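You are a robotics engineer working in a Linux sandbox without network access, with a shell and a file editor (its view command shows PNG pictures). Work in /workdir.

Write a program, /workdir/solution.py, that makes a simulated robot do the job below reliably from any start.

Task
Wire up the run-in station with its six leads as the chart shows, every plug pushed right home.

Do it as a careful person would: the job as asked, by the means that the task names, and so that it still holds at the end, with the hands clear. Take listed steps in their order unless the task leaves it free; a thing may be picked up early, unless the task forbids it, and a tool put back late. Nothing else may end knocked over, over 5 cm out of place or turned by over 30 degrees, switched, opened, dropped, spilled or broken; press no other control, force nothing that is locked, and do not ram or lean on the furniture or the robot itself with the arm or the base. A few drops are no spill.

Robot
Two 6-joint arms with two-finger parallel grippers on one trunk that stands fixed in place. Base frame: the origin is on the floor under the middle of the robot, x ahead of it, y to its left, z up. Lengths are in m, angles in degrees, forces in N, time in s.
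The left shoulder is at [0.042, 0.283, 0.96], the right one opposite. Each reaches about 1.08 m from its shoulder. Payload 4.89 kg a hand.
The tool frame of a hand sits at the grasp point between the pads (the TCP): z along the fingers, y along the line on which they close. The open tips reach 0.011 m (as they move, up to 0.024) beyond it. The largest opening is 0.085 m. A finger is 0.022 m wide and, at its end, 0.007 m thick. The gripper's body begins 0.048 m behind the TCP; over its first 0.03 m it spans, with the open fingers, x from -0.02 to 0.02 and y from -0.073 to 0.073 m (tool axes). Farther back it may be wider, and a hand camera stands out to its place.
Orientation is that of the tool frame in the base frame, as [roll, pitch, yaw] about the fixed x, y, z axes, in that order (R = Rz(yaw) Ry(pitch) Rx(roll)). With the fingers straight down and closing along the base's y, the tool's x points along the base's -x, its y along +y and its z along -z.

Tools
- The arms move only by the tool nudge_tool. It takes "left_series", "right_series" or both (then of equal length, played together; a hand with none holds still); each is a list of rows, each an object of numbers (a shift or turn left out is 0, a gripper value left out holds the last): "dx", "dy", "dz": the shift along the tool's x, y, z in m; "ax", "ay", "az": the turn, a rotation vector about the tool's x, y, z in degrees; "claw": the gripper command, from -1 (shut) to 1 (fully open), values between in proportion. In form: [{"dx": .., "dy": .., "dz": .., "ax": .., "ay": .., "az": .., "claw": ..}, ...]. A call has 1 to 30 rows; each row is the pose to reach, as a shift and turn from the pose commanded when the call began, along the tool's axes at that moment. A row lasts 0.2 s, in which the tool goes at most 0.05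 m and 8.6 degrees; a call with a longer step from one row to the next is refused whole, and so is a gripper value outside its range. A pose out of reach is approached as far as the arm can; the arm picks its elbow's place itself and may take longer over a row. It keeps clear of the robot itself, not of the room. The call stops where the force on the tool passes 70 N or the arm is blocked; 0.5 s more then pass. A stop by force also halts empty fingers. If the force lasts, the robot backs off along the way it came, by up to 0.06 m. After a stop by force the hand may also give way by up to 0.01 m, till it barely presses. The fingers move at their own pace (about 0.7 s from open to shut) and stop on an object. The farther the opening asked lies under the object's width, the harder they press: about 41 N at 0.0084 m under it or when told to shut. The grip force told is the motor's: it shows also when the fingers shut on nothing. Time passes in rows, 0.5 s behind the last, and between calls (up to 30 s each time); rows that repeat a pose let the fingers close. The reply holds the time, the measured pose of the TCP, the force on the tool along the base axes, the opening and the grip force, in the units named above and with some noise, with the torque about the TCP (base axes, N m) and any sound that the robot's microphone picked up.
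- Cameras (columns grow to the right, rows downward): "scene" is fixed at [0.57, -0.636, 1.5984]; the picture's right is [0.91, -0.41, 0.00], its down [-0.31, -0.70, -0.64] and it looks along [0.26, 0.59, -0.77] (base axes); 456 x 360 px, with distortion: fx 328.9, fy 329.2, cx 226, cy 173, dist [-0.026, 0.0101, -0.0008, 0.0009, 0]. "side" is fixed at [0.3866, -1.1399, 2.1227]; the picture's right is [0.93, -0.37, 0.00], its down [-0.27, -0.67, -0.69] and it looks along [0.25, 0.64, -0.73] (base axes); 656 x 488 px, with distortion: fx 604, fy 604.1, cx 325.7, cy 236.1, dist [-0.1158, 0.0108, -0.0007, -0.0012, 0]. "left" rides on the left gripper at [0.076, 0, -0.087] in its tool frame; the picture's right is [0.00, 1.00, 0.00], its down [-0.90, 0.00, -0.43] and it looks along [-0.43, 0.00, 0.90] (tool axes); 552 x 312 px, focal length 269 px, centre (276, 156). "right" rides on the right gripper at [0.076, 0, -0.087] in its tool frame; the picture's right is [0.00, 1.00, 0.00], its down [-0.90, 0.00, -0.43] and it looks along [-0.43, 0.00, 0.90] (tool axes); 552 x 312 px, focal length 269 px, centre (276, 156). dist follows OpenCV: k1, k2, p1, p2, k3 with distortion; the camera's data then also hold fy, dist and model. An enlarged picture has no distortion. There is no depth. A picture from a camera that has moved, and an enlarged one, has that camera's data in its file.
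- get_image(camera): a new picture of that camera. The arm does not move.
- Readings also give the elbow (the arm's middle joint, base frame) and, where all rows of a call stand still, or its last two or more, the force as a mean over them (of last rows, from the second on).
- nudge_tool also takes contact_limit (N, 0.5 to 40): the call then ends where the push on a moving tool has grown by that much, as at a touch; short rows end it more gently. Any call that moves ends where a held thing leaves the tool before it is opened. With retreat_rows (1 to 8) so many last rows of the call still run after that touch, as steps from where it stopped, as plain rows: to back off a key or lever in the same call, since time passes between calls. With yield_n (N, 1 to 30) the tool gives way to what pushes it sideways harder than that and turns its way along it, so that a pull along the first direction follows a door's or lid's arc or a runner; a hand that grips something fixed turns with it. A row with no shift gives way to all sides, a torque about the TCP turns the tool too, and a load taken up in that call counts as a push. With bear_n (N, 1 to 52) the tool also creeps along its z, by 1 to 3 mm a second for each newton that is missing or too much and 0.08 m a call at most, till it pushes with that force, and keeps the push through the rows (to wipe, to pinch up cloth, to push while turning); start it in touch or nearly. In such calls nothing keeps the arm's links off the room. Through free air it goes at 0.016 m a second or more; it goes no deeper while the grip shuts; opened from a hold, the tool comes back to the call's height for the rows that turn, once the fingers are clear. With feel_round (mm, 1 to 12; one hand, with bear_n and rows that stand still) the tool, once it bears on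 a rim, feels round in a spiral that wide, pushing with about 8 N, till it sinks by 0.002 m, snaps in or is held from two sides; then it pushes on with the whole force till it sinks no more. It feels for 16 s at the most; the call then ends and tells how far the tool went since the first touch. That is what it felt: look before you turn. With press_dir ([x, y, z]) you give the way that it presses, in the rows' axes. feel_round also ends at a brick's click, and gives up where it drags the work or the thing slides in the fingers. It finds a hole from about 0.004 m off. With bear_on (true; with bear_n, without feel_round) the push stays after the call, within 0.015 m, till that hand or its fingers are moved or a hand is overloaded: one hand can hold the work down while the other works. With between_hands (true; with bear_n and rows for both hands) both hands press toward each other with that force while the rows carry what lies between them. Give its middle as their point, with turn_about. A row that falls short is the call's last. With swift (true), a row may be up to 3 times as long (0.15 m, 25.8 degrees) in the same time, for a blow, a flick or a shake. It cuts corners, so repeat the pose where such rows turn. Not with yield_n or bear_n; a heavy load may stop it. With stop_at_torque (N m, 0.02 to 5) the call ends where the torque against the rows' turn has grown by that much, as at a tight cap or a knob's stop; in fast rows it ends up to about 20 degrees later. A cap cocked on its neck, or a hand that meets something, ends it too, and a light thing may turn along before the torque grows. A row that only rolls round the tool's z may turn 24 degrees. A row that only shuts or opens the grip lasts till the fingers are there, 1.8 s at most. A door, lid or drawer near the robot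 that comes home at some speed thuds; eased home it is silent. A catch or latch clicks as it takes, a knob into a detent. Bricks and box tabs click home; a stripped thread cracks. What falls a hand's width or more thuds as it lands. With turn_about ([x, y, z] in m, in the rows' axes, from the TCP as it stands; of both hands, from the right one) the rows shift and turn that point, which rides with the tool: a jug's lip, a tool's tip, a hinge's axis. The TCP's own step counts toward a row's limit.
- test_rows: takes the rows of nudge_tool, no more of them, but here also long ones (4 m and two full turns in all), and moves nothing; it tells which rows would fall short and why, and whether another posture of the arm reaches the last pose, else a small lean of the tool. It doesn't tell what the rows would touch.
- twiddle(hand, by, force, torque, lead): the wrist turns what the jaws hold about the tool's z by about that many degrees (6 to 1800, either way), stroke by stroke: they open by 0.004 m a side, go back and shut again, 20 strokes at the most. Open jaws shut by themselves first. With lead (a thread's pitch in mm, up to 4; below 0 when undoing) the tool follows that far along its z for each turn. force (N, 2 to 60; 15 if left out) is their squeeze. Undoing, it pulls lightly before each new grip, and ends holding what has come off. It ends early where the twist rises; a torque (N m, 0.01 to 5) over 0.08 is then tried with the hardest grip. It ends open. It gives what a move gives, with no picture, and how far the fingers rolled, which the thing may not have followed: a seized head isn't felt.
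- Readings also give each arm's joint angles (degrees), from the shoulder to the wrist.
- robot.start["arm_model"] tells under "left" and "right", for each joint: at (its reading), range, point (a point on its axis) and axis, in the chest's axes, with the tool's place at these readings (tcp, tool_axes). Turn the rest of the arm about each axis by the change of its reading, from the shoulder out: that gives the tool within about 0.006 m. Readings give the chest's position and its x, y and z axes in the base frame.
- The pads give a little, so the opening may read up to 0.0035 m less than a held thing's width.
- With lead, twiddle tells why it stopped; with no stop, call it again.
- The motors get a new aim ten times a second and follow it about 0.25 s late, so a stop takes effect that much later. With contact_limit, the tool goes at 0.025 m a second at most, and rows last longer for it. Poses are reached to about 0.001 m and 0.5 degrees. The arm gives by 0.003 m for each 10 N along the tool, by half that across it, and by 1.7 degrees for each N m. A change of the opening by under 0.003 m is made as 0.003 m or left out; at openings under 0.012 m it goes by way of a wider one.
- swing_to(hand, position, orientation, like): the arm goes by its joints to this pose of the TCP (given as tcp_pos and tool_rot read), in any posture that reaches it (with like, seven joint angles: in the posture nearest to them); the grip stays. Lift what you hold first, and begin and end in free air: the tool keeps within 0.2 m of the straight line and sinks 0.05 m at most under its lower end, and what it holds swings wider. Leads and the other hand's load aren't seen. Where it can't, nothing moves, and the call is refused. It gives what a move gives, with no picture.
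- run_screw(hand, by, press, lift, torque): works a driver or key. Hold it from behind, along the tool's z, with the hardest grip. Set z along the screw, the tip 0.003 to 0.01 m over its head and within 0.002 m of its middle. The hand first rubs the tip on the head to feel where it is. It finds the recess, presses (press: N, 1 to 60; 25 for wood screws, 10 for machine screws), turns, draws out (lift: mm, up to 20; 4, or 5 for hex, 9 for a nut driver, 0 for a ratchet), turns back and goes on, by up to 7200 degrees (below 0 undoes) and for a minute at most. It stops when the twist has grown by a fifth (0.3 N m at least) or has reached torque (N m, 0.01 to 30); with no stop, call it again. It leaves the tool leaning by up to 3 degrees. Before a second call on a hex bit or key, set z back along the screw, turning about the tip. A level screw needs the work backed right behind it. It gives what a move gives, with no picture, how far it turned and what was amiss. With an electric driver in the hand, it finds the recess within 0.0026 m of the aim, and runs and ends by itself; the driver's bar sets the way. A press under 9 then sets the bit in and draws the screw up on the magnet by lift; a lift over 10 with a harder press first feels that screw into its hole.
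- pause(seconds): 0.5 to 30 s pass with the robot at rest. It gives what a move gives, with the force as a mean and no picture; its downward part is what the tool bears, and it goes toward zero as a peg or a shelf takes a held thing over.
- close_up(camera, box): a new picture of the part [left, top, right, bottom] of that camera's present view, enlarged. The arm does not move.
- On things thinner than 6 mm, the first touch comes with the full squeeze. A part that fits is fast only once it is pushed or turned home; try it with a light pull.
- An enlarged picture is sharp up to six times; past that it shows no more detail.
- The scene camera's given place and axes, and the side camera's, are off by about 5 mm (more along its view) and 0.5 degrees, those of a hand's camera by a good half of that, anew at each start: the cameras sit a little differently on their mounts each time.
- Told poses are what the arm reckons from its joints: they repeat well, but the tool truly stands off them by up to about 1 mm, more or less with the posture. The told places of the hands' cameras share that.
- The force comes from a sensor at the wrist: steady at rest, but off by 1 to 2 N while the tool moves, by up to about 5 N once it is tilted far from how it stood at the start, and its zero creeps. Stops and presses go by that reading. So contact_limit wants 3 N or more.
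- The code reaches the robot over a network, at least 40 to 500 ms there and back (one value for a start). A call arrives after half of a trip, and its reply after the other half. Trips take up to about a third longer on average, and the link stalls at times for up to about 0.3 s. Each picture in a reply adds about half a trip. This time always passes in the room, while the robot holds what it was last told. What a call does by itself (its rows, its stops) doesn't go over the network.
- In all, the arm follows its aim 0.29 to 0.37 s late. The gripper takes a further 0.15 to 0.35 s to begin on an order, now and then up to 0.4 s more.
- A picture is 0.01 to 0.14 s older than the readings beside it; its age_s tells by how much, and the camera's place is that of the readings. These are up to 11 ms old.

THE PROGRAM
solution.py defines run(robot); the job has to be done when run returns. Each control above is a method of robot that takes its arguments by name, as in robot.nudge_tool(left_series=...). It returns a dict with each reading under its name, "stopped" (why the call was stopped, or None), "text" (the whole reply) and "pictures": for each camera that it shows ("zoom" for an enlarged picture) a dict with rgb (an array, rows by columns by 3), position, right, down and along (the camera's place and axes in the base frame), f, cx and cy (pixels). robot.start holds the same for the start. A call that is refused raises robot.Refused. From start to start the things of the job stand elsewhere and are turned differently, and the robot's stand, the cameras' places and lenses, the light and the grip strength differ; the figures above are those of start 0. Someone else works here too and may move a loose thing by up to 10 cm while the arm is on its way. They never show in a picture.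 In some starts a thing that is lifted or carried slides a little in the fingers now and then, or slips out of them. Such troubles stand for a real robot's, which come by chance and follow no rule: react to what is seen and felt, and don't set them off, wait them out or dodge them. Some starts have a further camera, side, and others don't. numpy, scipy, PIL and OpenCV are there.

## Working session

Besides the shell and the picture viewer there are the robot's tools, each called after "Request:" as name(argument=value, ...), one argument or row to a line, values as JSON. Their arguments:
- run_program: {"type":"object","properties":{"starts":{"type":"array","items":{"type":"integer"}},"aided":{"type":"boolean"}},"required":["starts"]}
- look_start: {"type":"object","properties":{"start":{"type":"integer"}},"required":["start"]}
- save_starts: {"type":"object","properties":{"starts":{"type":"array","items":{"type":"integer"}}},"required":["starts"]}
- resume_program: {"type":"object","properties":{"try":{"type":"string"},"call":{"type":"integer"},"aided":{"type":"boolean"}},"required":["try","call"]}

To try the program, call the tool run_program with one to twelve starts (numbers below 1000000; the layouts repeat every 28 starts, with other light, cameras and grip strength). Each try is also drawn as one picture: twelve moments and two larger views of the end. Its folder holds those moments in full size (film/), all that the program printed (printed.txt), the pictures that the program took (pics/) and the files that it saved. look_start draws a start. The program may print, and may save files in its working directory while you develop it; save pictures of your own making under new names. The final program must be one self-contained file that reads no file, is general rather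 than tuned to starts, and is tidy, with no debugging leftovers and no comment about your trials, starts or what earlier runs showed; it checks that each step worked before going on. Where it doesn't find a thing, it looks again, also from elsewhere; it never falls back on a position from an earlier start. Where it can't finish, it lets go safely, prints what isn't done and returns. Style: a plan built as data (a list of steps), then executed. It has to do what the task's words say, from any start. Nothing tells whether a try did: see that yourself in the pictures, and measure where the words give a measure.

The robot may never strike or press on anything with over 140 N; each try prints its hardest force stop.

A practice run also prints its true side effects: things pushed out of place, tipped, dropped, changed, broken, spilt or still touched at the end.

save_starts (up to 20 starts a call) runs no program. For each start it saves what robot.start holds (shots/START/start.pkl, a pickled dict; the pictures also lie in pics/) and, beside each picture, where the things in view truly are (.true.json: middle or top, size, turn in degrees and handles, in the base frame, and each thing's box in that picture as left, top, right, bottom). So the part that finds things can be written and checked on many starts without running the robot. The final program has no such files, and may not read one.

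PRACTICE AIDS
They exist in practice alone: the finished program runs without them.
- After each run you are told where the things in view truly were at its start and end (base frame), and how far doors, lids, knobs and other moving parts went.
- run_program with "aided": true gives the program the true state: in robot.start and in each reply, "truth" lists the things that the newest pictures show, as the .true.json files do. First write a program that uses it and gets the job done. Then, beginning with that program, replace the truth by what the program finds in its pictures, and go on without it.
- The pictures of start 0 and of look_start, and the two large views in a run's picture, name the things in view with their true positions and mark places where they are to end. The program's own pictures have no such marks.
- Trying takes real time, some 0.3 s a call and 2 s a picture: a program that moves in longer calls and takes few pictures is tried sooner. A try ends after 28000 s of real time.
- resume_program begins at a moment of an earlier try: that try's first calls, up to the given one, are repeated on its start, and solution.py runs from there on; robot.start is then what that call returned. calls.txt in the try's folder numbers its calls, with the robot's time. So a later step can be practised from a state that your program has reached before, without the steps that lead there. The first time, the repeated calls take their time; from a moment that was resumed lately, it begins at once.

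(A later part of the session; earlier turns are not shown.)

```bash
cd /workdir && cat src/2_station.py src/3_plugs.py
```

```text
# -------------------------------------------------------------------- pictures

class View:
    """A picture with the pose of its camera (axes: right, down, along)."""

    def __init__(self, picture):
        self.rgb = np.ascontiguousarray(picture["rgb"], np.uint8)
        self.focal = picture["f"]
        self.centre = np.array([picture["cx"], picture["cy"]]) - 0.5
        axes = np.array([picture["right"], picture["down"], picture["along"]]).T
        self.told = frame(picture["position"], Rotation.from_matrix(axes).as_matrix())
        self.pose = self.told
        self.tool = self.gap = self.tone = self.maps = None

    def project(self, points):
        local = transform(inverse(self.pose), points)
        return self.centre + self.focal * local[..., :2] / np.maximum(local[..., 2:], MM)

    def shows(self, point, margin=0):
        pixel = self.project(point)
        return bool(np.all(pixel > margin) and np.all(pixel < np.array(self.rgb.shape[1::-1]) - margin))

    def flatten(self, sheet, image=None):
        """Resample the picture (or an image of its size) onto a sheet; what is not seen is zero."""
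        rotation, position = self.pose[:3, :3], self.pose[:3, 3]
        lens = np.array([[self.focal, 0, self.centre[0]], [0, self.focal, self.centre[1]], [0, 0, 1]])
        warp = lens @ rotation.T @ np.c_[sheet.across, sheet.down, sheet.origin - position]
        return cv2.warpPerspective(self.rgb if image is None else image, warp, sheet.size,
                                   flags=cv2.INTER_LINEAR | cv2.WARP_INVERSE_MAP)


class Sheet:
    """A grid of pixels on a plane in space, about a middle point."""

    def __init__(self, middle, across, down, extent, step):
        self.step = step
        self.size = tuple(2 * int(round(side / 2 / step)) + 1 for side in extent)
        self.across, self.down = np.multiply(across, step), np.multiply(down, step)
        self.origin = np.asarray(middle) - self.across * (self.size[0] // 2) - self.down * (self.size[1] // 2)

    def point(self, column, row):
        return self.origin + np.multiply.outer(column, self.across) + np.multiply.outer(row, self.down)

    def points(self):
        return self.point(*np.meshgrid(np.arange(self.size[0]), np.arange(self.size[1])))

    def pixel(self, points):
        return (np.asarray(points) - self.origin) @ np.c_[self.across, self.down] / self.step ** 2


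def level_sheet(middle, extent, step, yaw=0.0):
    """A level sheet as the robot would see it from above: rows run toward the robot."""
    axes = turn(yaw)
    return Sheet(middle, -axes[:, 1], -axes[:, 0], extent, step)


def fill(image, pixels, value):
    """Paint the convex hull of some pixel positions."""
    hull = cv2.convexHull(np.int32(np.round(np.clip(pixels, -20000, 20000) * 16)))
    cv2.fillConvexPoly(image, hull, value, cv2.LINE_8, 4)


def blur(image, sigma):
    return cv2.GaussianBlur(image, (0, 0), sigma)


def best_match(image, template):
    """Score and place (column, row) of the template's middle where it fits the image best."""
    scores = cv2.matchTemplate(image, template, cv2.TM_CCOEFF_NORMED)
    row, column = np.unravel_index(scores.argmax(), scores.shape)
    place = np.array([column, row], float) + (np.array(template.shape[1::-1]) - 1) / 2
    if not (0 < row < scores.shape[0] - 1 and 0 < column < scores.shape[1] - 1):
        return 0.0, place
    for axis, (a, b, c) in enumerate((scores[row, column - 1:column + 2], scores[row - 1:row + 2, column])):
        place[axis] += 0.5 * (a - c) / min(a - 2 * b + c, -1e-9)
    return float(scores[row, column]), place


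# ------------------------------------------------ the station and its sockets

def station_picture(sheet, camera):
    """How the row of units looks from a camera's place, flattened at the height of their tops."""
    image = np.full(sheet.size[::-1] + (3,), (185, 158, 122), np.uint8)

    def top(y, width, near, far):
        return np.array(list(product((near, far), (y - width / 2, y + width / 2), (UNIT_HEIGHT,))))

    for unit in UNITS.values():
        foot = camera + (top(unit.y, unit.width, 0, unit.depth) * [1, 1, 0] - camera) * (1 - UNIT_HEIGHT / camera[2])
        outline = np.vstack([foot, top(unit.y, unit.width, 0, unit.depth)])
        fill(image, sheet.pixel(outline), tuple(0.7 * c for c in unit.colour))
    for unit in UNITS.values():
        fill(image, sheet.pixel(top(unit.y, unit.width, 0, unit.depth)), unit.colour)
    fill(image, sheet.pixel(top(UNITS["READER"].y, 0.056, 0.037, 0.092)), (105, 45, 45))
    for dock in ("DOCK A", "DOCK B"):
        fill(image, sheet.pixel(top(UNITS[dock].y, 0.074, 0.018, 0.178)), (25, 25, 30))
    return image


def tones(image):
    """Brightness and warmth of an image, with the unseen parts made neutral."""
    logs = np.log(image.astype(np.float32) + 20)
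    both = np.dstack([logs.mean(-1), 2 * (logs[..., 0] - logs[..., 2])])
    seen = cv2.erode(image.max(-1), np.ones((3, 3))) > 0
    if seen.any():
        both[~seen] = both[seen].mean(0)
    return blur(both, 1)


def find_station(view, bearing):
    """Score and rough pose of the station in a picture from high above (base frame)."""
    def search(middle, extent, step, yaws, camera):
        model = level_sheet([0.06, 0, UNIT_HEIGHT], (0.92, 0.24), step)
        template = tones(station_picture(model, camera))
        results = []
        for yaw in yaws:
            sheet = level_sheet(middle, extent, step, yaw)
            score, place = best_match(tones(view.flatten(sheet)), template)
            results.append((score, frame(sheet.point(*place), turn(yaw)) @ frame([-0.06, 0, -UNIT_HEIGHT])))
        return max(results, key=lambda result: result[0])

    ahead = turn(bearing) @ [0.85, 0, TABLE_HEIGHT + UNIT_HEIGHT]
    _, pose = search(ahead, (1.9, 0.9), 0.006, bearing + np.arange(-36, 37, 3), np.array([-0.27, 0, 0.6]))
    return search(transform(pose, [0.06, 0, UNIT_HEIGHT]), (1.0, 0.32), 0.002,
                  angles(pose)[0] + np.arange(-3, 3.1, 0.5), transform(inverse(pose), view.pose[:3, 3]))


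@lru_cache(None)
def socket_template(socket, step):
    """A socket shows as a dark plate in a thin metal rim."""
    shape = SHAPES[socket.lead]
    half = np.array([shape.tip_width, shape.tip_height]) / 2 + 0.00085
    sheet = Sheet(np.zeros(3), [1, 0, 0], [0, 1, 0], 2 * half + 0.004, step)
    offsets = np.abs(sheet.points()[..., :2])
    out = np.linalg.norm(offsets, axis=-1) - half[0] if shape.round else (offsets - half).max(-1)
    shades = [0.15, 0.65, 0.65, 1] if socket.pale else [0.15, 1, 1, 0.35]
    return blur(np.interp(out / MM, [-0.4, -0.2, 0.2, 0.4], shades).astype(np.float32), 0.25 * MM / step)


def find_socket(view, socket, span):
    """Where a socket shows on the plane of the fronts, within span of its place; else None."""
    step = 0.2 * MM
    template = socket_template(socket, step)
    sheet = Sheet(mouth(socket), [0, -1, 0], [0, 0, -1], np.array(template.shape[::-1]) * step + 2 * span, step)
    score, place = best_match(view.flatten(sheet).mean(-1, dtype=np.float32), template)
    point = sheet.point(*place)
    return point if score > 0.68 and view.shows(point, 10) else None


def find_pads(view):
    """The upper ends of the open pads' grey sides: (place in the tool frame, pixel) for each one found."""
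    step = 0.25 * MM
    template = np.zeros((72, 38), np.float32)
    template[16:, 8:30] = 1
    marks = []
    for sign in (-1, 1):
        mark = np.array([PAD_WIDTH / 2, sign * 0.0465, -0.0227])
        sheet = Sheet(mark, [0, 1, 0], [0, 0, 1], (0.034, 0.050), step)
        score, place = best_match(view.flatten(sheet).mean(-1, dtype=np.float32), blur(template, 1.5))
        if score > 0.7:
            marks.append((mark, view.project(sheet.point(*place))))
    return marks


def adjust(station, sightings, pads):
    """Fit the station's pose and the camera's error on its mount to sightings (view, point, pixel).

    Returns both, and how far each sighting of a socket is left off.
    """
    def solution(x):
        return station @ twist(np.r_[x[:3], 0, 0, x[3]]), twist(x[4:])

    def miss(view, local, pixel):
        return local[:2] - (pixel - view.centre) / view.focal * local[2]

    def misses(x):
        pose, mount = solution(x)
        return np.array([miss(view, transform(inverse(view.told @ mount) @ pose, point), pixel)
                         for view, point, pixel in sightings]
                        + [miss(view, transform(inverse(CAMERA @ mount), point), pixel)
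                           for view, point, pixel in pads])

    def residuals(x):
        return np.r_[misses(x).ravel() / 0.0003, x / [0.03, 0.03, 0.01, 3, 0.003, 0.003, 0.007, 0.3, 0.3, 0.3]]

    x = least_squares(residuals, np.zeros(10), loss="soft_l1", x_scale=np.repeat([MM, 0.1, MM, 0.1], [3, 1, 3, 3])).x
    return (*solution(x), np.linalg.norm(misses(x)[:len(sightings)], axis=1))


# ----------------------------------------------------------- leads and plugs

Plug = namedtuple("Plug", "lead pose")
PLAIN = ("black", "white")      # leads whose colour is also that of metal, lettering or the units


def support_of(plug):
    """The height of what a plug lies on: the table or a unit."""
    return UNIT_HEIGHT if plug.pose[2, 3] > UNIT_HEIGHT - 0.005 else 0.0


def on_edge(plug):
    return abs(plug.pose[2, 1]) > 0.7


def girth(plug):
    """A plug's width and height as it lies: flat, rolled or on its edge."""
    body = plug_parts(plug.lead)[0] * [0, 1, 1] @ (inverse(levelled(plug.pose)) @ plug.pose)[:3, :3].T
    return 2 * body[:, 1].max(), 2 * body[:, 2].max()


def laid(lead, place, heading, roll, support):
    """A plug that lies on a support."""
    plug = Plug(lead, frame([*place[:2], support], turn(heading, 0, roll)))
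    return plug._replace(pose=shifted(plug.pose, [0, 0, girth(plug)[1] / 2]))


def log_colours(view):
    """Brightness, red over green and green over blue, on a log scale."""
    logs = np.log(blur(view.rgb.astype(np.float32), 0.6) + 8)
    return np.dstack([logs.mean(-1), logs[..., 0] - logs[..., 1], logs[..., 1] - logs[..., 2]])


def painted(view, solids, grow=0):
    """Which pixels of a view show any of these convex point sets."""
    mask = np.zeros(view.rgb.shape[:2], np.uint8)
    for points in solids:
        if transform(inverse(view.pose), points)[:, 2].min() > 0.01:
            fill(mask, view.project(points), 1)
    return cv2.dilate(mask, np.ones((2 * grow + 1,) * 2, np.uint8)) > 0


def corners(low, high):
    return np.array(list(product(*zip(low, high))), float)


def finger_mask(view):
    tip, half = fingertip(view.gap), view.gap / 2
    blocks = [((-0.011, half, tip - 0.038), (0.011, half + 0.007, tip)),
              ((-0.008, half, tip - 0.050), (0.008, half + 0.013, tip - 0.006)),
              ((-0.018, half, -0.07), (0.018, half + 0.032, tip - 0.038))]
    return painted(view, [transform(view.tool, corners(*block) * [1, sign, 1])
                          for block in blocks for sign in (-1, 1)], 2)


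def unit_mask(view):
    return painted(view, [corners(*box) for box in obstacles(())[:-1]], 1)


def table_depth(view):
    """For every pixel, the x at which its ray comes down to the table's height."""
    rows, columns = np.indices(view.rgb.shape[:2])
    rays = np.dstack([columns - view.centre[0], rows - view.centre[1], np.full(rows.shape, view.focal)])
    rays = rays @ view.pose[:3, :3].T
    return view.pose[0, 3] - rays[..., 0] * view.pose[2, 3] / np.minimum(rays[..., 2], -1)


def table_mask(view):
    """Pixels that look down on the strip of table in front of the units."""
    depth = table_depth(view)
    return (depth > TABLE_EDGE + 0.005) & (depth < -0.005) & ~finger_mask(view)


def table_tone(view):
    """The table's colour in this view, or None if too little of it shows."""
    mask = table_mask(view)
    return np.median(log_colours(view)[mask], 0) if mask.mean() > 0.2 else None


def lead_maps(view):
    """For each lead, how well every pixel fits its colour (0 to 1), judged against the table's."""
    if view.maps is None:
        light, red, yellow = np.moveaxis(log_colours(view) - view.tone, -1, 0).astype(np.float32)
        bare = (table_mask(view) & (np.abs(red) < 0.06) & (np.abs(yellow) < 0.09)).astype(np.float32)
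        around = [cv2.resize(blur(cv2.resize(image, None, fx=1 / 6, fy=1 / 6, interpolation=cv2.INTER_AREA), 5),
                             bare.shape[::-1]) for image in (light * bare, bare)]
        overall = np.median(light[bare > 0]) if bare.mean() > 0.02 else 0
        light = light - (around[0] + 0.03 * overall) / (around[1] + 0.03)
        maps = {"red": ramp(red, 0.22, 0.55),
                "green": ramp(0.7 * yellow - red, 0.28, 0.7) * ramp(-red, 0.12, 0.28),
                "blue": ramp(-yellow, 0.35, 0.6) * ramp(-red, 0.15, 0.3),
                "yellow": ramp(yellow, 0.28, 0.7) * ramp(red, -0.3, -0.15)}
        plain = 1 - ramp(np.max(list(maps.values()), 0), 0, 0.3)
        grey = -0.45 * red - 0.9 * yellow
        maps["white"] = plain * ramp(grey, 0.06, 0.15) * ramp(light, -0.3, -0.1)
        maps["black"] = plain * ramp(grey, 0.02, 0.12) * ramp(-light, 0.25, 0.55) * (table_depth(view) > TABLE_EDGE)
        maps["grey"] = plain * np.maximum(ramp(grey, 0.06, 0.15), ramp(-light, 0.7, 1.1))
        view.maps = maps
    return view.maps


def sample(image, pixels):
    pixels = np.clip(np.rint(pixels).astype(int), 0, np.array(image.shape[1::-1]) - 1)
    return image[pixels[..., 1], pixels[..., 0]]


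def plug_likeness(image, sheet, places, lead, heading, roll):
    """How much a lead's colour map looks like a plug, flat or on edge, at each of some places."""
    shape = SHAPES[lead]
    half, side = shape.length / 2, (shape.height if roll else shape.width) / 2
    nose = half + (shape.tip if lead in PLAIN else 0)

    def zone(back, front, inner, outer):
        grid = np.stack(np.meshgrid(np.linspace(back, front, 6), (-1, 1), np.linspace(inner, outer, 3), indexing="ij"))
        points = np.stack([grid[0], grid[1] * grid[2], 0 * grid[0]], -1) @ turn(heading).T
        return sample(image, places[:, None, None, None] + sheet.pixel(sheet.origin + points))

    body = zone(2 * MM - half, half - 2 * MM, 0.55 * side, side - 1.3 * MM).min(2).mean((1, 2))
    cable = zone(-half - 0.022, -half - 3 * MM, 0, 2 * MM).max((2, 3)).mean(1)
    flanks = zone(-half, half, side + 3 * MM, side + 5 * MM).mean((1, 2, 3))
    shoulders = zone(-half - 0.014, -half - 4 * MM, 5 * MM, 7 * MM).mean((1, 2, 3))
    ahead = zone(nose + 4 * MM, nose + 0.014, 1.5 * MM, 7.5 * MM).max((2, 3)).mean(1)
    return body * (0.6 + 0.4 * cable) - 0.5 * flanks - 0.4 * shoulders - 0.4 * ahead - (0.2 if roll else 0)


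def spot_plugs(view, lead, support, middle, extent, hidden):
    """Plugs of one colour that lie at the height of a support: (score, Plug), best first."""
    sheet = level_sheet([*middle[:2], support + 0.6 * SHAPES[lead].height], np.add(extent, 0.09), MM)
    image = view.flatten(sheet, np.where(hidden, 0, lead_maps(view)[lead]).astype(np.float32))
    places = np.argwhere(cv2.blur(image, (8, 8))[45:-45, 45:-45] > 0.66)[:, ::-1] + 45
    places = places[places.sum(1) % 2 == 0]
    if not len(places):
        return []
    places = places[np.linspace(0, len(places) - 1, min(len(places), 1500)).astype(int)]
    stances = list(product(np.arange(-180, 180, 7.5), (0,) if SHAPES[lead].round else (0, 90)))
    scores = np.array([plug_likeness(image, sheet, places, lead, *stance) for stance in stances])
    best, found = scores.max(0), []
    while best.max() > 0.25 and len(found) < 4:
        index = best.argmax()
        plug = laid(lead, sheet.point(*places[index]), *stances[scores[:, index].argmax()], support)
        found.append((float(best[index]), plug))
        best[np.linalg.norm(places - places[index], axis=1) < 24] = 0
    return found


def outside(outline, pixels):
    """How far pixels lie outside the convex hull of an outline (below zero inside)."""
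    hull = outline[cv2.convexHull(outline.astype(np.float32), returnPoints=False)[:, 0]]
    edges = np.roll(hull, -1, 0) - hull
    normals = edges[:, ::-1] * [1, -1] / (np.linalg.norm(edges, axis=1, keepdims=True) + 1e-9)
    return (pixels @ normals.T - (hull * normals).sum(1)).max(1)


class Outline:
    """Compares the outline of a plug with the pixels of its colour in one view.

    The metal tip is left out, except for a black or white plug in the fingers' shade:
    that one is told from the table behind it by being grey, as its tip is.
    """

    def __init__(self, view, plug, softness, held):
        self.view, self.softness = view, softness
        self.scale = view.focal / transform(inverse(view.pose), plug.pose[:3, 3])[2]
        body, relief, tip = plug_parts(plug.lead)
        rounding = 0.9 * MM if SHAPES[plug.lead].round else 1.8 * MM
        self.parts = [(body * (1 - rounding / np.abs(body).max(0)), rounding), (relief, 0)]
        maps, plain = lead_maps(view), plug.lead in PLAIN
        shown = maps[plug.lead]
        weight = 1 - np.max([maps[lead] for lead in SHAPES if lead not in PLAIN + (plug.lead,)], 0)
        if plain and held:
            shown = maps["grey"]
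            self.parts.append((tip, 0))
        else:
            from_behind = transform(inverse(plug.pose), view.pose[:3, 3])[0] < -0.03
            weight *= 1 - np.max([maps[lead] for lead in PLAIN if lead != plug.lead], 0)
            weight[painted(view, [transform(plug.pose, tip)], int(self.scale * MM))] = from_behind and not plain
        weight[finger_mask(view)] = 0
        if held or support_of(plug) == 0:
            weight[unit_mask(view) & plain] = 0
        stride = max(1, int(self.scale * softness / 2))
        pixels = np.argwhere(np.ones(weight.shape, bool)[::stride, ::stride])[:, ::-1] * stride
        pixels = pixels[np.linalg.norm(pixels - view.project(plug.pose[:3, 3]), axis=1) < 0.032 * self.scale]
        pixels = pixels[np.abs(self.distance(plug.pose, pixels)) < 2.5 * softness]
        cable = transform(plug.pose, prism(-SHAPES[plug.lead].length / 2 - RELIEF, -0.05, 0.007, 0.007, True, 2))
        weight[painted(view, [cable])] = 0
        self.pixels = pixels
        self.weight = sample(weight, pixels) * stride / self.scale / MM / np.sqrt(softness / MM)
        sigma = 0.45 * softness * self.scale
        self.seen = sample(blur(shown * weight, sigma) / (blur(weight, sigma) + 1e-3), pixels)

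    def distance(self, pose, pixels):
        return np.min([outside(self.view.project(transform(pose, part)), pixels) / self.scale - rounding
                       for part, rounding in self.parts], 0)

    def residuals(self, pose, bleed):
        inside = 0.5 - 0.5 * np.tanh(1.7 * (self.distance(pose, self.pixels) - bleed) / self.softness)
        return self.weight * (inside - self.seen)


def fit_plug(views, plug, doubt, held=False):
    """Refine a plug's pose by its outline in some views.

    doubt gives how far off each of its six coordinates may be. Returns the plug and the misfit (0 to 1).
    """
    x, doubt = np.zeros(7), np.r_[doubt, 0.4 * MM]
    for softness in (2.5 * MM, 1.2 * MM, 0.6 * MM):
        start = plug._replace(pose=plug.pose @ twist((x * doubt)[:6]))
        outlines = [Outline(view, start, softness, held) for view in views]

        def residuals(x):
            *change, bleed = x * doubt
            return np.concatenate([o.residuals(plug.pose @ twist(np.array(change)), bleed) for o in outlines] + [x])

        result = least_squares(residuals, x, ftol=1e-3, max_nfev=10)
        x = result.x
    weight = sum(outline.weight @ outline.weight for outline in outlines)
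    misfit = np.sqrt((result.fun[:-7] @ result.fun[:-7] + 1) / (weight + 1))
    return plug._replace(pose=plug.pose @ twist((x * doubt)[:6])), float(misfit)
```

```bash
cd /workdir && cat src/4_hands.py src/5_setup.py src/6_leads.py
```

```text
# ------------------------------------------------------------------- the robot

def aimed_at(point, yaw, tilt, elevation, distance):
    """The tool pose from which the hand's camera sees a point from this far and this high."""
    rotation = fingers_down(yaw, tilt)
    eye = np.asarray(point) - distance * turn(yaw, elevation)[:, 0]
    return frame(eye - rotation @ CAMERA[:3, 3], rotation)


class Hand:
    """One arm with its gripper and camera. Its poses and forces are in the station's frame."""

    def __init__(self, cell, side):
        self.cell, self.side = cell, side
        self.sign = 1 if side == "left" else -1
        self.station = np.eye(4)
        self.mount = np.eye(4)
        self.tones = []
        self.parked = False
        self.holding = False

    def reading(self, name):
        return self.cell.reply[f"{self.side}_{name}"]

    @property
    def pose(self):
        return inverse(self.station) @ frame(self.reading("tcp_pos"), turn(*self.reading("tool_rot")[::-1]))

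    @property
    def force(self):
        return np.array(self.reading("ft_force")) @ self.station[:3, :3]

    @property
    def gap(self):
        return self.reading("finger_gap")

    def spare(self, pose):
        return spare_reach(self.side, self.station @ pose)

    def nudge(self, poses, gap=None, **options):
        """Run through poses, one a row. Returns why the robot stopped early, if it did."""
        self.parked = False
        for first in range(0, len(poses), 30):
            start = self.pose if first == 0 else poses[first - 1]
            rows = [dict(zip(("dx", "dy", "dz", "ax", "ay", "az"), between(start, pose).tolist()))
                    for pose in poses[first:first + 30]]
            if gap is not None:
                for row in rows:
                    row["claw"] = float(np.clip(2 * gap / FULL_GAP - 1, -1, 1))
            stopped = self.cell.call("nudge_tool", **{self.side + "_series": rows}, **options)["stopped"]
            if stopped:
                return stopped
        return None

    def move(self, *goals, stride=0.045, settle=1, **options):
        poses = [self.pose]
        for goal in goals:
            poses += course(poses[-1], goal, stride, 8)
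        return self.nudge(poses[1:] + poses[-1:] * settle, **options)

    def shift(self, shift, **options):
        return self.move(shifted(self.pose, shift), **options)

    def set_gap(self, gap):
        self.nudge([self.pose] * 4, gap=gap)

    def route(self, goal, gap):
        """Waypoints of a way to goal that keeps clear of the station and above the leads."""
        start, boxes = self.pose, obstacles(self.cell.plugged)
        margin = min(0.012, clearance(start, gap, boxes), clearance(goal, gap, boxes)) - 2 * MM
        floor = min(0.09, lowest(start, gap), lowest(goal, gap)) - 6 * MM
        spare = min(0.005, self.spare(start), self.spare(goal)) - 2 * MM

        def raised(pose, height, back):
            return shifted(pose, [min(0, back - pose[0, 3]), 0, max(0, height - pose[2, 3])])

        routes = [[goal]]
        for height, back in ((0.12, 1), (0.12, -0.10), (0.16, 1), (0.24, 1), (0.16, -0.12), (0.28, -0.18)):
            routes.append([raised(start, height, 1), raised(start, height, back),
                           raised(goal, height, back), raised(goal, height, 1), goal])
        for route in routes[1:]:
            middle = frame((route[1][:3, 3] + route[2][:3, 3]) / 2, fingers_down(0, 10))
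            routes.append(route[:2] + [middle] + route[2:])
        for route in routes:
            legs = [(a, b) for a, b in zip([start] + route, route) if not np.allclose(a, b)]
            poses = [pose for a, b in legs for pose in course(a, b, 0.015, 6)]
            if (all(self.spare(pose) > spare and lowest(pose, gap) > floor for pose in poses)
                    and all(clearance(pose, gap, boxes, 0.012) > margin for pose in poses)):
                return [b for _, b in legs] or [goal]
        raise Setback(f"no free way for the {self.side} hand")

    def travel(self, goal, gap=None, **options):
        self.cell.make_room(self)
        stopped = self.move(*self.route(goal, max(self.gap, gap or 0)), gap=gap, **options)
        if stopped or not self.is_at(goal):
            raise Setback(f"the {self.side} hand did not arrive")

    def is_at(self, goal):
        left = between(self.pose, goal)
        return np.linalg.norm(left[:3]) < 0.012 and np.linalg.norm(left[3:]) < 4

    def park(self):
        if not self.parked:
            rest = inverse(self.station) @ frame([0.48, 0.5 * self.sign, 1.14], fingers_down())
            self.move(*(self.route(rest, self.gap) if self.cell.located else [rest]), settle=0)
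            self.parked = True

    def picture(self, point=None, zoom=1.0):
        """A picture from the hand's camera, enlarged about a point if one is given."""
        if point is None:
            view = View(self.cell.call("get_image", camera=self.side)["pictures"][self.side])
        else:
            local = transform(inverse(self.pose @ CAMERA @ self.mount), point)
            half = PICTURE / 2 / zoom
            middle = np.clip(PICTURE / 2 + FOCAL * local[:2] / local[2], half, PICTURE - half)
            box = np.clip(np.r_[middle - half, middle + half], 0, np.tile(PICTURE, 2))
            view = View(self.cell.call("close_up", camera=self.side, box=box.tolist())["pictures"]["zoom"])
        view.pose = inverse(self.station) @ view.told @ self.mount
        view.tool, view.gap = inverse(self.station) @ view.told @ inverse(CAMERA), self.gap
        if self.cell.located:
            tone = table_tone(view)
            self.tones += [] if tone is None else [tone]
            view.tone = np.median(self.tones, 0) if tone is None and self.tones else tone
        return view


class Cell:
    """The robot and what it knows of the job."""

    def __init__(self, robot):
        self.robot = robot
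        self.reply = dict(robot.start)
        self.snaps = 0
        self.both = [Hand(self, "left"), Hand(self, "right")]
        self.hands = []
        self.located = False
        self.loose = {}             # for a vacant socket, its plug as last seen
        self.plugged = set()
        self.pressed = set()        # sockets whose plug has snapped in or has had the hardest push
        self.doubtful = set()       # sockets whose plug has to be looked at
        self.proud = set()          # sockets whose plug will not go right home
        self.tries = Counter()
        self.failures = []          # (lead, kind of try, place), so as to try elsewhere next

    def call(self, tool, **arguments):
        try:
            reply = getattr(self.robot, tool)(**arguments)
        except self.robot.Refused as refusal:
            raise Setback(f"{tool} was refused: {refusal}") from refusal
        self.reply.update(reply)
        heard = " ".join(line for line in reply["text"].splitlines() if line.startswith("heard"))
        self.snaps += heard.count("snap")
        if "pop" in heard:
            self.doubtful |= self.plugged
        return reply

    def tried(self, lead, kind, pose, radius):
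        return sum(old[:2] == (lead, kind) and apart(old[2], pose) < radius for old in self.failures)

    def make_room(self, hand):
        for other in self.both:
            if other is not hand:
                other.park()

    def look(self, point, stances, zoom):
        """Picture a point from the first stance (yaw, tilt, elevation, distance) that a hand can take."""
        boxes = obstacles(self.plugged)
        for stance in stances:
            pose = aimed_at(point, *stance)
            able = [hand for hand in self.hands if hand.spare(pose) > 0.01]
            if able and clearance(pose, FULL_GAP, boxes) > 0.015:
                hand = min(able, key=lambda hand: (hand.parked, -hand.spare(pose)))
                hand.travel(pose, gap=FULL_GAP)
                return hand.picture(point, zoom)
        return None


# ------------------------------------------------------------- getting set up

# From where to look for the station: hand, place of the TCP (base frame), bearing.
LOOKOUTS = [(0, (0.64, 0.12), 0), (1, (0.64, -0.12), 0), (1, (0.45, -0.42), -45), (0, (0.45, 0.42), 45),
            (1, (0.50, -0.15), -15), (0, (0.50, 0.15), 15), (1, (0.15, -0.75), -85), (0, (0.15, 0.75), 85)]
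# Views of the sockets for the left hand (mirrored for the right): y, yaw, tilt, elevation, distance.
SOCKET_VIEWS = [(0, 0, 35, 35, 0.25), (0, -25, 35, 35, 0.26), (0, 15, 20, 50, 0.24),
                (0.15, 0, 15, 40, 0.22), (0.31, 0, 35, 35, 0.27), (-0.28, -25, 35, 35, 0.27)]


def calibrate(hand):
    """Fit the station's pose, as this arm reckons it, to the sockets. Returns whether that worked."""
    views, pads = [], []
    for y, yaw, *stance in SOCKET_VIEWS:
        point = [0, y * hand.sign, SOCKET_HEIGHT]
        pose = aimed_at(point, yaw * hand.sign, *stance)
        if hand.spare(pose) < 0.01:
            continue
        hand.travel(pose, gap=FULL_GAP)
        views.append(hand.picture(point, 2))
        if len(pads) < 2:
            own = hand.picture(transform(pose, [0.011, 0, -0.012]), 1.35)
            own.pose = CAMERA
            pads = [(own, point, pixel) for point, pixel in find_pads(own)]
        for span in (0.017, 0.005):
            sightings = []
            for view in views:
                view.pose = inverse(hand.station) @ view.told @ hand.mount
                found = [(socket, find_socket(view, socket, span)) for socket in SOCKETS if view.shows(mouth(socket))]
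                sightings += [(view, mouth(socket), view.project(at)) for socket, at in found if at is not None]
            if len(sightings) < 3:
                return False
            hand.station, hand.mount, misses = adjust(hand.station, sightings, pads)
    return len(views) >= 3 and np.sum(misses < MM) >= 10


def locate_station(cell):
    """Find the station from high above, then by its sockets with every hand that reaches it."""
    for index, place, bearing in LOOKOUTS:
        scout = cell.both[index]
        cell.make_room(scout)
        cell.located = False
        for hand in cell.both:
            hand.station = np.eye(4)
        scout.move(frame([*place, 1.26], fingers_down(bearing, 7)), gap=FULL_GAP)
        score, station = find_station(scout.picture(), bearing)
        if score < 0.55:
            continue
        cell.located = True
        for hand in (scout, cell.both[1 - index]):
            hand.station = station
            if calibrate(hand):
                cell.hands.append(hand)
                station = hand.station
        if cell.hands:
            return
    raise Setback("the station was not found")


# ----------------------------------------------------------- looking for plugs

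# Stances of the camera: yaw, tilt, elevation, distance.
OVERHEAD = [(0, -8, 82, 0.43), (0, 0, 75, 0.42), (0, 10, 65, 0.42), (0, 20, 55, 0.42)]
NEARBY = [(yaw, tilt, elevation, distance)
          for yaw, tilt, elevation in ((55, 0, 68), (40, 10, 62), (20, 15, 58), (0, 15, 55),
                                       (-20, 15, 58), (-40, 10, 62), (-55, 0, 68))
          for distance in (0.24, 0.29)]
# Sweeps for loose plugs, tried in turn: the height they lie at, stances, x and the y of each picture.
SWEEPS = [(0.0, OVERHEAD, -0.12, (0.34, 0.0, -0.34)),
          (UNIT_HEIGHT, OVERHEAD, 0.05, (0.0, -0.3, 0.3)),
          (0.0, OVERHEAD[2:], -0.12, (0.55, 0.17, -0.17, -0.55))]
LIKELY = 0.33           # the least score that counts as a plug
SURE = 0.55             # and the score that ends the search for it


def hidden_mask(view, plugged, support):
    """Pixels in which no loose plug at the height of a support can show."""
    inserted = [transform(seated(socket), part) for socket in plugged for part in plug_parts(socket.lead)]
    return finger_mask(view) | painted(view, inserted, 2) | (unit_mask(view) & (support == 0))


def vacant(cell, lead):
    """The sockets that a lead still has to be plugged into, from left to right."""
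    return sorted((s for s in SOCKETS if s.lead == lead and s not in cell.plugged), key=lambda s: -s.y)


def sweep(cell, leads, support, stances, x, places):
    """Take a row of pictures. Returns the plugs of some leads that show in them: (score, Plug)."""
    sightings = []
    for y in sorted(places, reverse=cell.both[1].parked):
        view = cell.look([x, y, support], stances, 1.4)
        if view is None:
            continue
        hidden = hidden_mask(view, cell.plugged, support)
        for lead in leads:
            for score, plug in spot_plugs(view, lead, support, [x, y], (0.54, 0.30), hidden):
                score -= 0.3 * abs(plug.pose[1, 3] - y) + 0.15 * cell.tried(lead, "look", plug.pose, 0.02)
                if support == 0:
                    sightings.append((score - 0.3 * (plug.pose[0, 3] < TABLE_EDGE + 0.015), plug))
                elif plug.pose[0, 3] > -0.01 and not on_edge(plug):
                    sightings.append((score - 0.2 * (lead in PLAIN), plug))
    return sightings


def survey(cell):
    """Look for the loose plugs and allot them to the vacant sockets, a lead's left one to its left socket."""
    def best(lead, least):
        plugs = []
        for score, plug in sorted(sightings, key=lambda sighting: -sighting[0]):
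            if plug.lead == lead and score > least and all(apart(plug.pose, p.pose) > 0.03 for p in plugs):
                plugs.append(plug)
        return sorted(plugs[:len(vacant(cell, lead))], key=lambda plug: -plug.pose[1, 3])

    sightings = []
    for pictures in SWEEPS:
        wanted = [lead for lead in SHAPES if len(best(lead, SURE)) < len(vacant(cell, lead))]
        if wanted:
            sightings += sweep(cell, wanted, *pictures)
    cell.loose = {}
    for lead in SHAPES:
        plugs, sockets = best(lead, LIKELY), vacant(cell, lead)
        note('survey', lead, [np.r_[p.pose[:3, 3] * 1e3, angles(p.pose)[0]].round().astype(int).tolist() for p in plugs])
        if len(plugs) == 1:
            sockets.sort(key=lambda socket: abs(socket.y - plugs[0].pose[1, 3]))
        cell.loose.update(zip(sockets, plugs))


def settle_on(views, plug):
    """Fit a roughly known plug to some views, however it may have rolled. Returns it and the misfit."""
    fits = []
    for roll in (0,) if SHAPES[plug.lead].round else (0, 90, 45, -45):
        start = laid(plug.lead, plug.pose[:3, 3], angles(plug.pose)[0], roll, support_of(plug))
        fitted, misfit = fit_plug(views, start, (0.004, 0.004, 0.003, 0.1 if SHAPES[plug.lead].round else 8, 5, 10))
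        fits.append((fitted, misfit + (0.015 if roll else 0)))
    return min(fits, key=lambda fit: fit[1])


def examine(cell, socket):
    """Look at a socket's plug from two sides. Returns it as it lies now, and the views."""
    plug, views, seen = cell.loose[socket], [], False
    for side in (1, -1, 1):
        place = plug.pose[:3, 3]
        if len(views) == 2 and (views[0].shows(place, 45) or not seen):
            break
        view = cell.look(place, [(side * yaw, *rest) for yaw, *rest in NEARBY], 2)
        if view is None:
            raise Setback(f"the {plug.lead} plug is out of sight")
        views = views[-1:] + [view]
        hidden = hidden_mask(view, cell.plugged, support_of(plug))
        found = spot_plugs(view, plug.lead, support_of(plug), place, (0.14, 0.14), hidden)
        if found and found[0][0] > LIKELY:
            plug, seen = found[0][1], True
    fitted, misfit = settle_on(views, plug)
    note('examined', plug.lead, fitted.pose[:3, 3] * 1e3, angles(fitted.pose), seen, round(misfit, 2))
    if not seen or misfit > 0.36:
        cell.failures.append((plug.lead, "look", plug.pose))
        raise Setback(f"the {plug.lead} plug is no longer where it was")
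    cell.loose[socket] = fitted
    return fitted, views


def crowding(views, plug, pose, half_length, widths, heights):
    """How many square mm of a strip on either side of a pose's x axis other leads run through."""
    along, across = np.arange(-half_length, half_length, 1.5 * MM), np.arange(*widths, 1.5 * MM)
    grid = np.stack(np.meshgrid(along, np.r_[across, -across], 0, indexing="ij"), -1).reshape(-1, 1, 3)
    points = transform(pose, grid) * [1, 1, 0] + np.outer(np.add(heights, support_of(plug)), [0, 0, 1])
    leads = [lead for lead in SHAPES if lead != plug.lead and not (support_of(plug) and lead in PLAIN)]
    shown = np.ones((len(leads),) + points.shape[:2])
    for view in views:
        pixels = view.project(points)
        metal = painted(view, [transform(plug.pose, plug_parts(plug.lead)[2])], 3)
        blind = sample(metal | (unit_mask(view) & (support_of(plug) == 0)), pixels)
        shown = np.minimum(shown, [sample(lead_maps(view)[lead], pixels) * ~blind for lead in leads])
    return 2.25 * np.sum(shown.max((0, 2)) > 0.5)


def trace_cable(view, plug, hidden):
    """Follow a plug's cable over the table. Returns a pose every 5 mm, with x toward the plug."""
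    sheet = level_sheet([-0.12, plug.pose[1, 3], CABLE / 2], (0.7, 0.36), MM)
    image = blur(view.flatten(sheet, np.where(hidden, 0, lead_maps(view)[plug.lead]).astype(np.float32)), 1.2)
    place = transform(plug.pose, [-SHAPES[plug.lead].length / 2 - RELIEF, 0, 0]) * [1, 1, 0] + [0, 0, CABLE / 2]
    heading, bends, poses = angles(plug.pose)[0], np.arange(-40, 41, 4), []
    while len(poses) < 70:
        rays = np.array([-turn(heading + bend)[:, 0] for bend in bends])
        ahead = place + rays[:, None] * np.arange(3, 24)[:, None] * MM
        scores = sample(image, sheet.pixel(ahead)).mean(1) - 0.002 * np.abs(bends)
        if scores.max() < 0.15:
            break
        heading += bends[scores.argmax()]
        place = place + 5 * MM * rays[scores.argmax()]
        poses.append(frame(place, turn(heading)))
    return poses


def leash(cell, socket):
    """Where the other end of a plug's lead is (x, y), and how far from there the plug may be carried."""
    place = cell.loose[socket].pose[:2, 3]
    other = next(s for s in SOCKETS if s.lead == socket.lead and s != socket)
    if other in cell.plugged:
        return mouth(other)[:2], max(SPAN, np.linalg.norm(place - mouth(other)[:2]))
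    end = cell.loose.get(other, cell.loose[socket]).pose[:2, 3]
    return end, max(SPAN, np.linalg.norm(place - end) + 0.04)


def free_places(cell, socket, view, hidden):
    """Places on the table to lay a plug down at, near it and clear of the leads; the best first.

    A plug that is moved back along its cable springs forward again, so such places come late.
    """
    plug = cell.loose[socket]
    sheet = level_sheet([-0.13, plug.pose[1, 3], CABLE], (0.5, 0.34), 2 * MM)
    afar = np.linalg.norm(sheet.points()[..., :2] - plug.pose[:2, 3], axis=-1) > 0.1
    taken = np.any([(view.flatten(sheet, np.where(hidden, 0, lead_maps(view)[lead]).astype(np.float32)) > 0.45)
                    & (afar | (lead != plug.lead)) for lead in SHAPES], 0)
    room = cv2.distanceTransform(np.uint8(~taken), cv2.DIST_L2, 3) * 2
    side = SHAPES[plug.lead].width / 2 + 0.010
    outline = np.array(list(product(np.linspace(-0.028, 0.024, 14), np.linspace(-side, side, 9), [0])))
    middles = np.array(list(product(np.arange(-0.21, -0.075, 0.005),
                                    np.clip(plug.pose[1, 3], -0.45, 0.45) + np.arange(-0.16, 0.161, 0.01),
                                    [SHAPES[plug.lead].height / 2])))
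    shifts = middles[:, :2] - plug.pose[:2, 3]
    way = np.linalg.norm(shifts, axis=1)
    end, span = leash(cell, socket)
    effort = (100 * np.maximum(way, 0.06 - way) + 400 * np.maximum(0, -shifts @ plug.pose[:2, 0])
              + 1000 * np.maximum(0, np.linalg.norm(middles[:, :2] - end, axis=1) - span)
              + 150 * np.maximum(0, -0.18 - middles[:, 0]))
    for lead, kind, pose in cell.failures:
        if (lead, kind) == (plug.lead, "lay"):
            effort += 12 * (np.linalg.norm(middles[:, :2] - pose[:2, 3], axis=1) < 0.025)
    heading, places = angles(plug.pose)[0], []
    for swing in (0, 25, 50):
        rotation = turn(np.sign(heading) * max(0, min(abs(heading), 100) - swing))
        free = sample(room, sheet.pixel(middles[:, None] + outline @ rotation.T))
        costs = effort + 60 * (free < 2).mean(1) + 2 * np.maximum(0, 10 - free.min(1)) + 0.3 * swing
        places += [(cost, frame(middle, rotation)) for cost, middle in zip(costs, middles)]
    return [pose for _, pose in sorted(places, key=lambda place: place[0])]


def standing_out(cell, socket):
    """How far the plug stands out of its seat in a socket; None if it is not there."""
    for yaw in (0, 30, -30):
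        plug = Plug(socket.lead, seated(socket))
        view = cell.look(plug.pose[:3, 3], [(yaw, 0, 74, 0.22), (yaw, 10, 66, 0.24), (yaw, 20, 56, 0.26)], 3)
        if view is None:
            continue
        plug, misfit = fit_plug([view], plug, (0.006, 0.0007, 0.0002, 0.1, 0.5, 1))
        note('standing out', socket.name, (plug.pose[:3, 3] - seated(socket)[:3, 3]) * 1e3, round(misfit, 2))
        if misfit < 0.35:
            return seated(socket)[0, 3] - plug.pose[0, 3]
    return None
```

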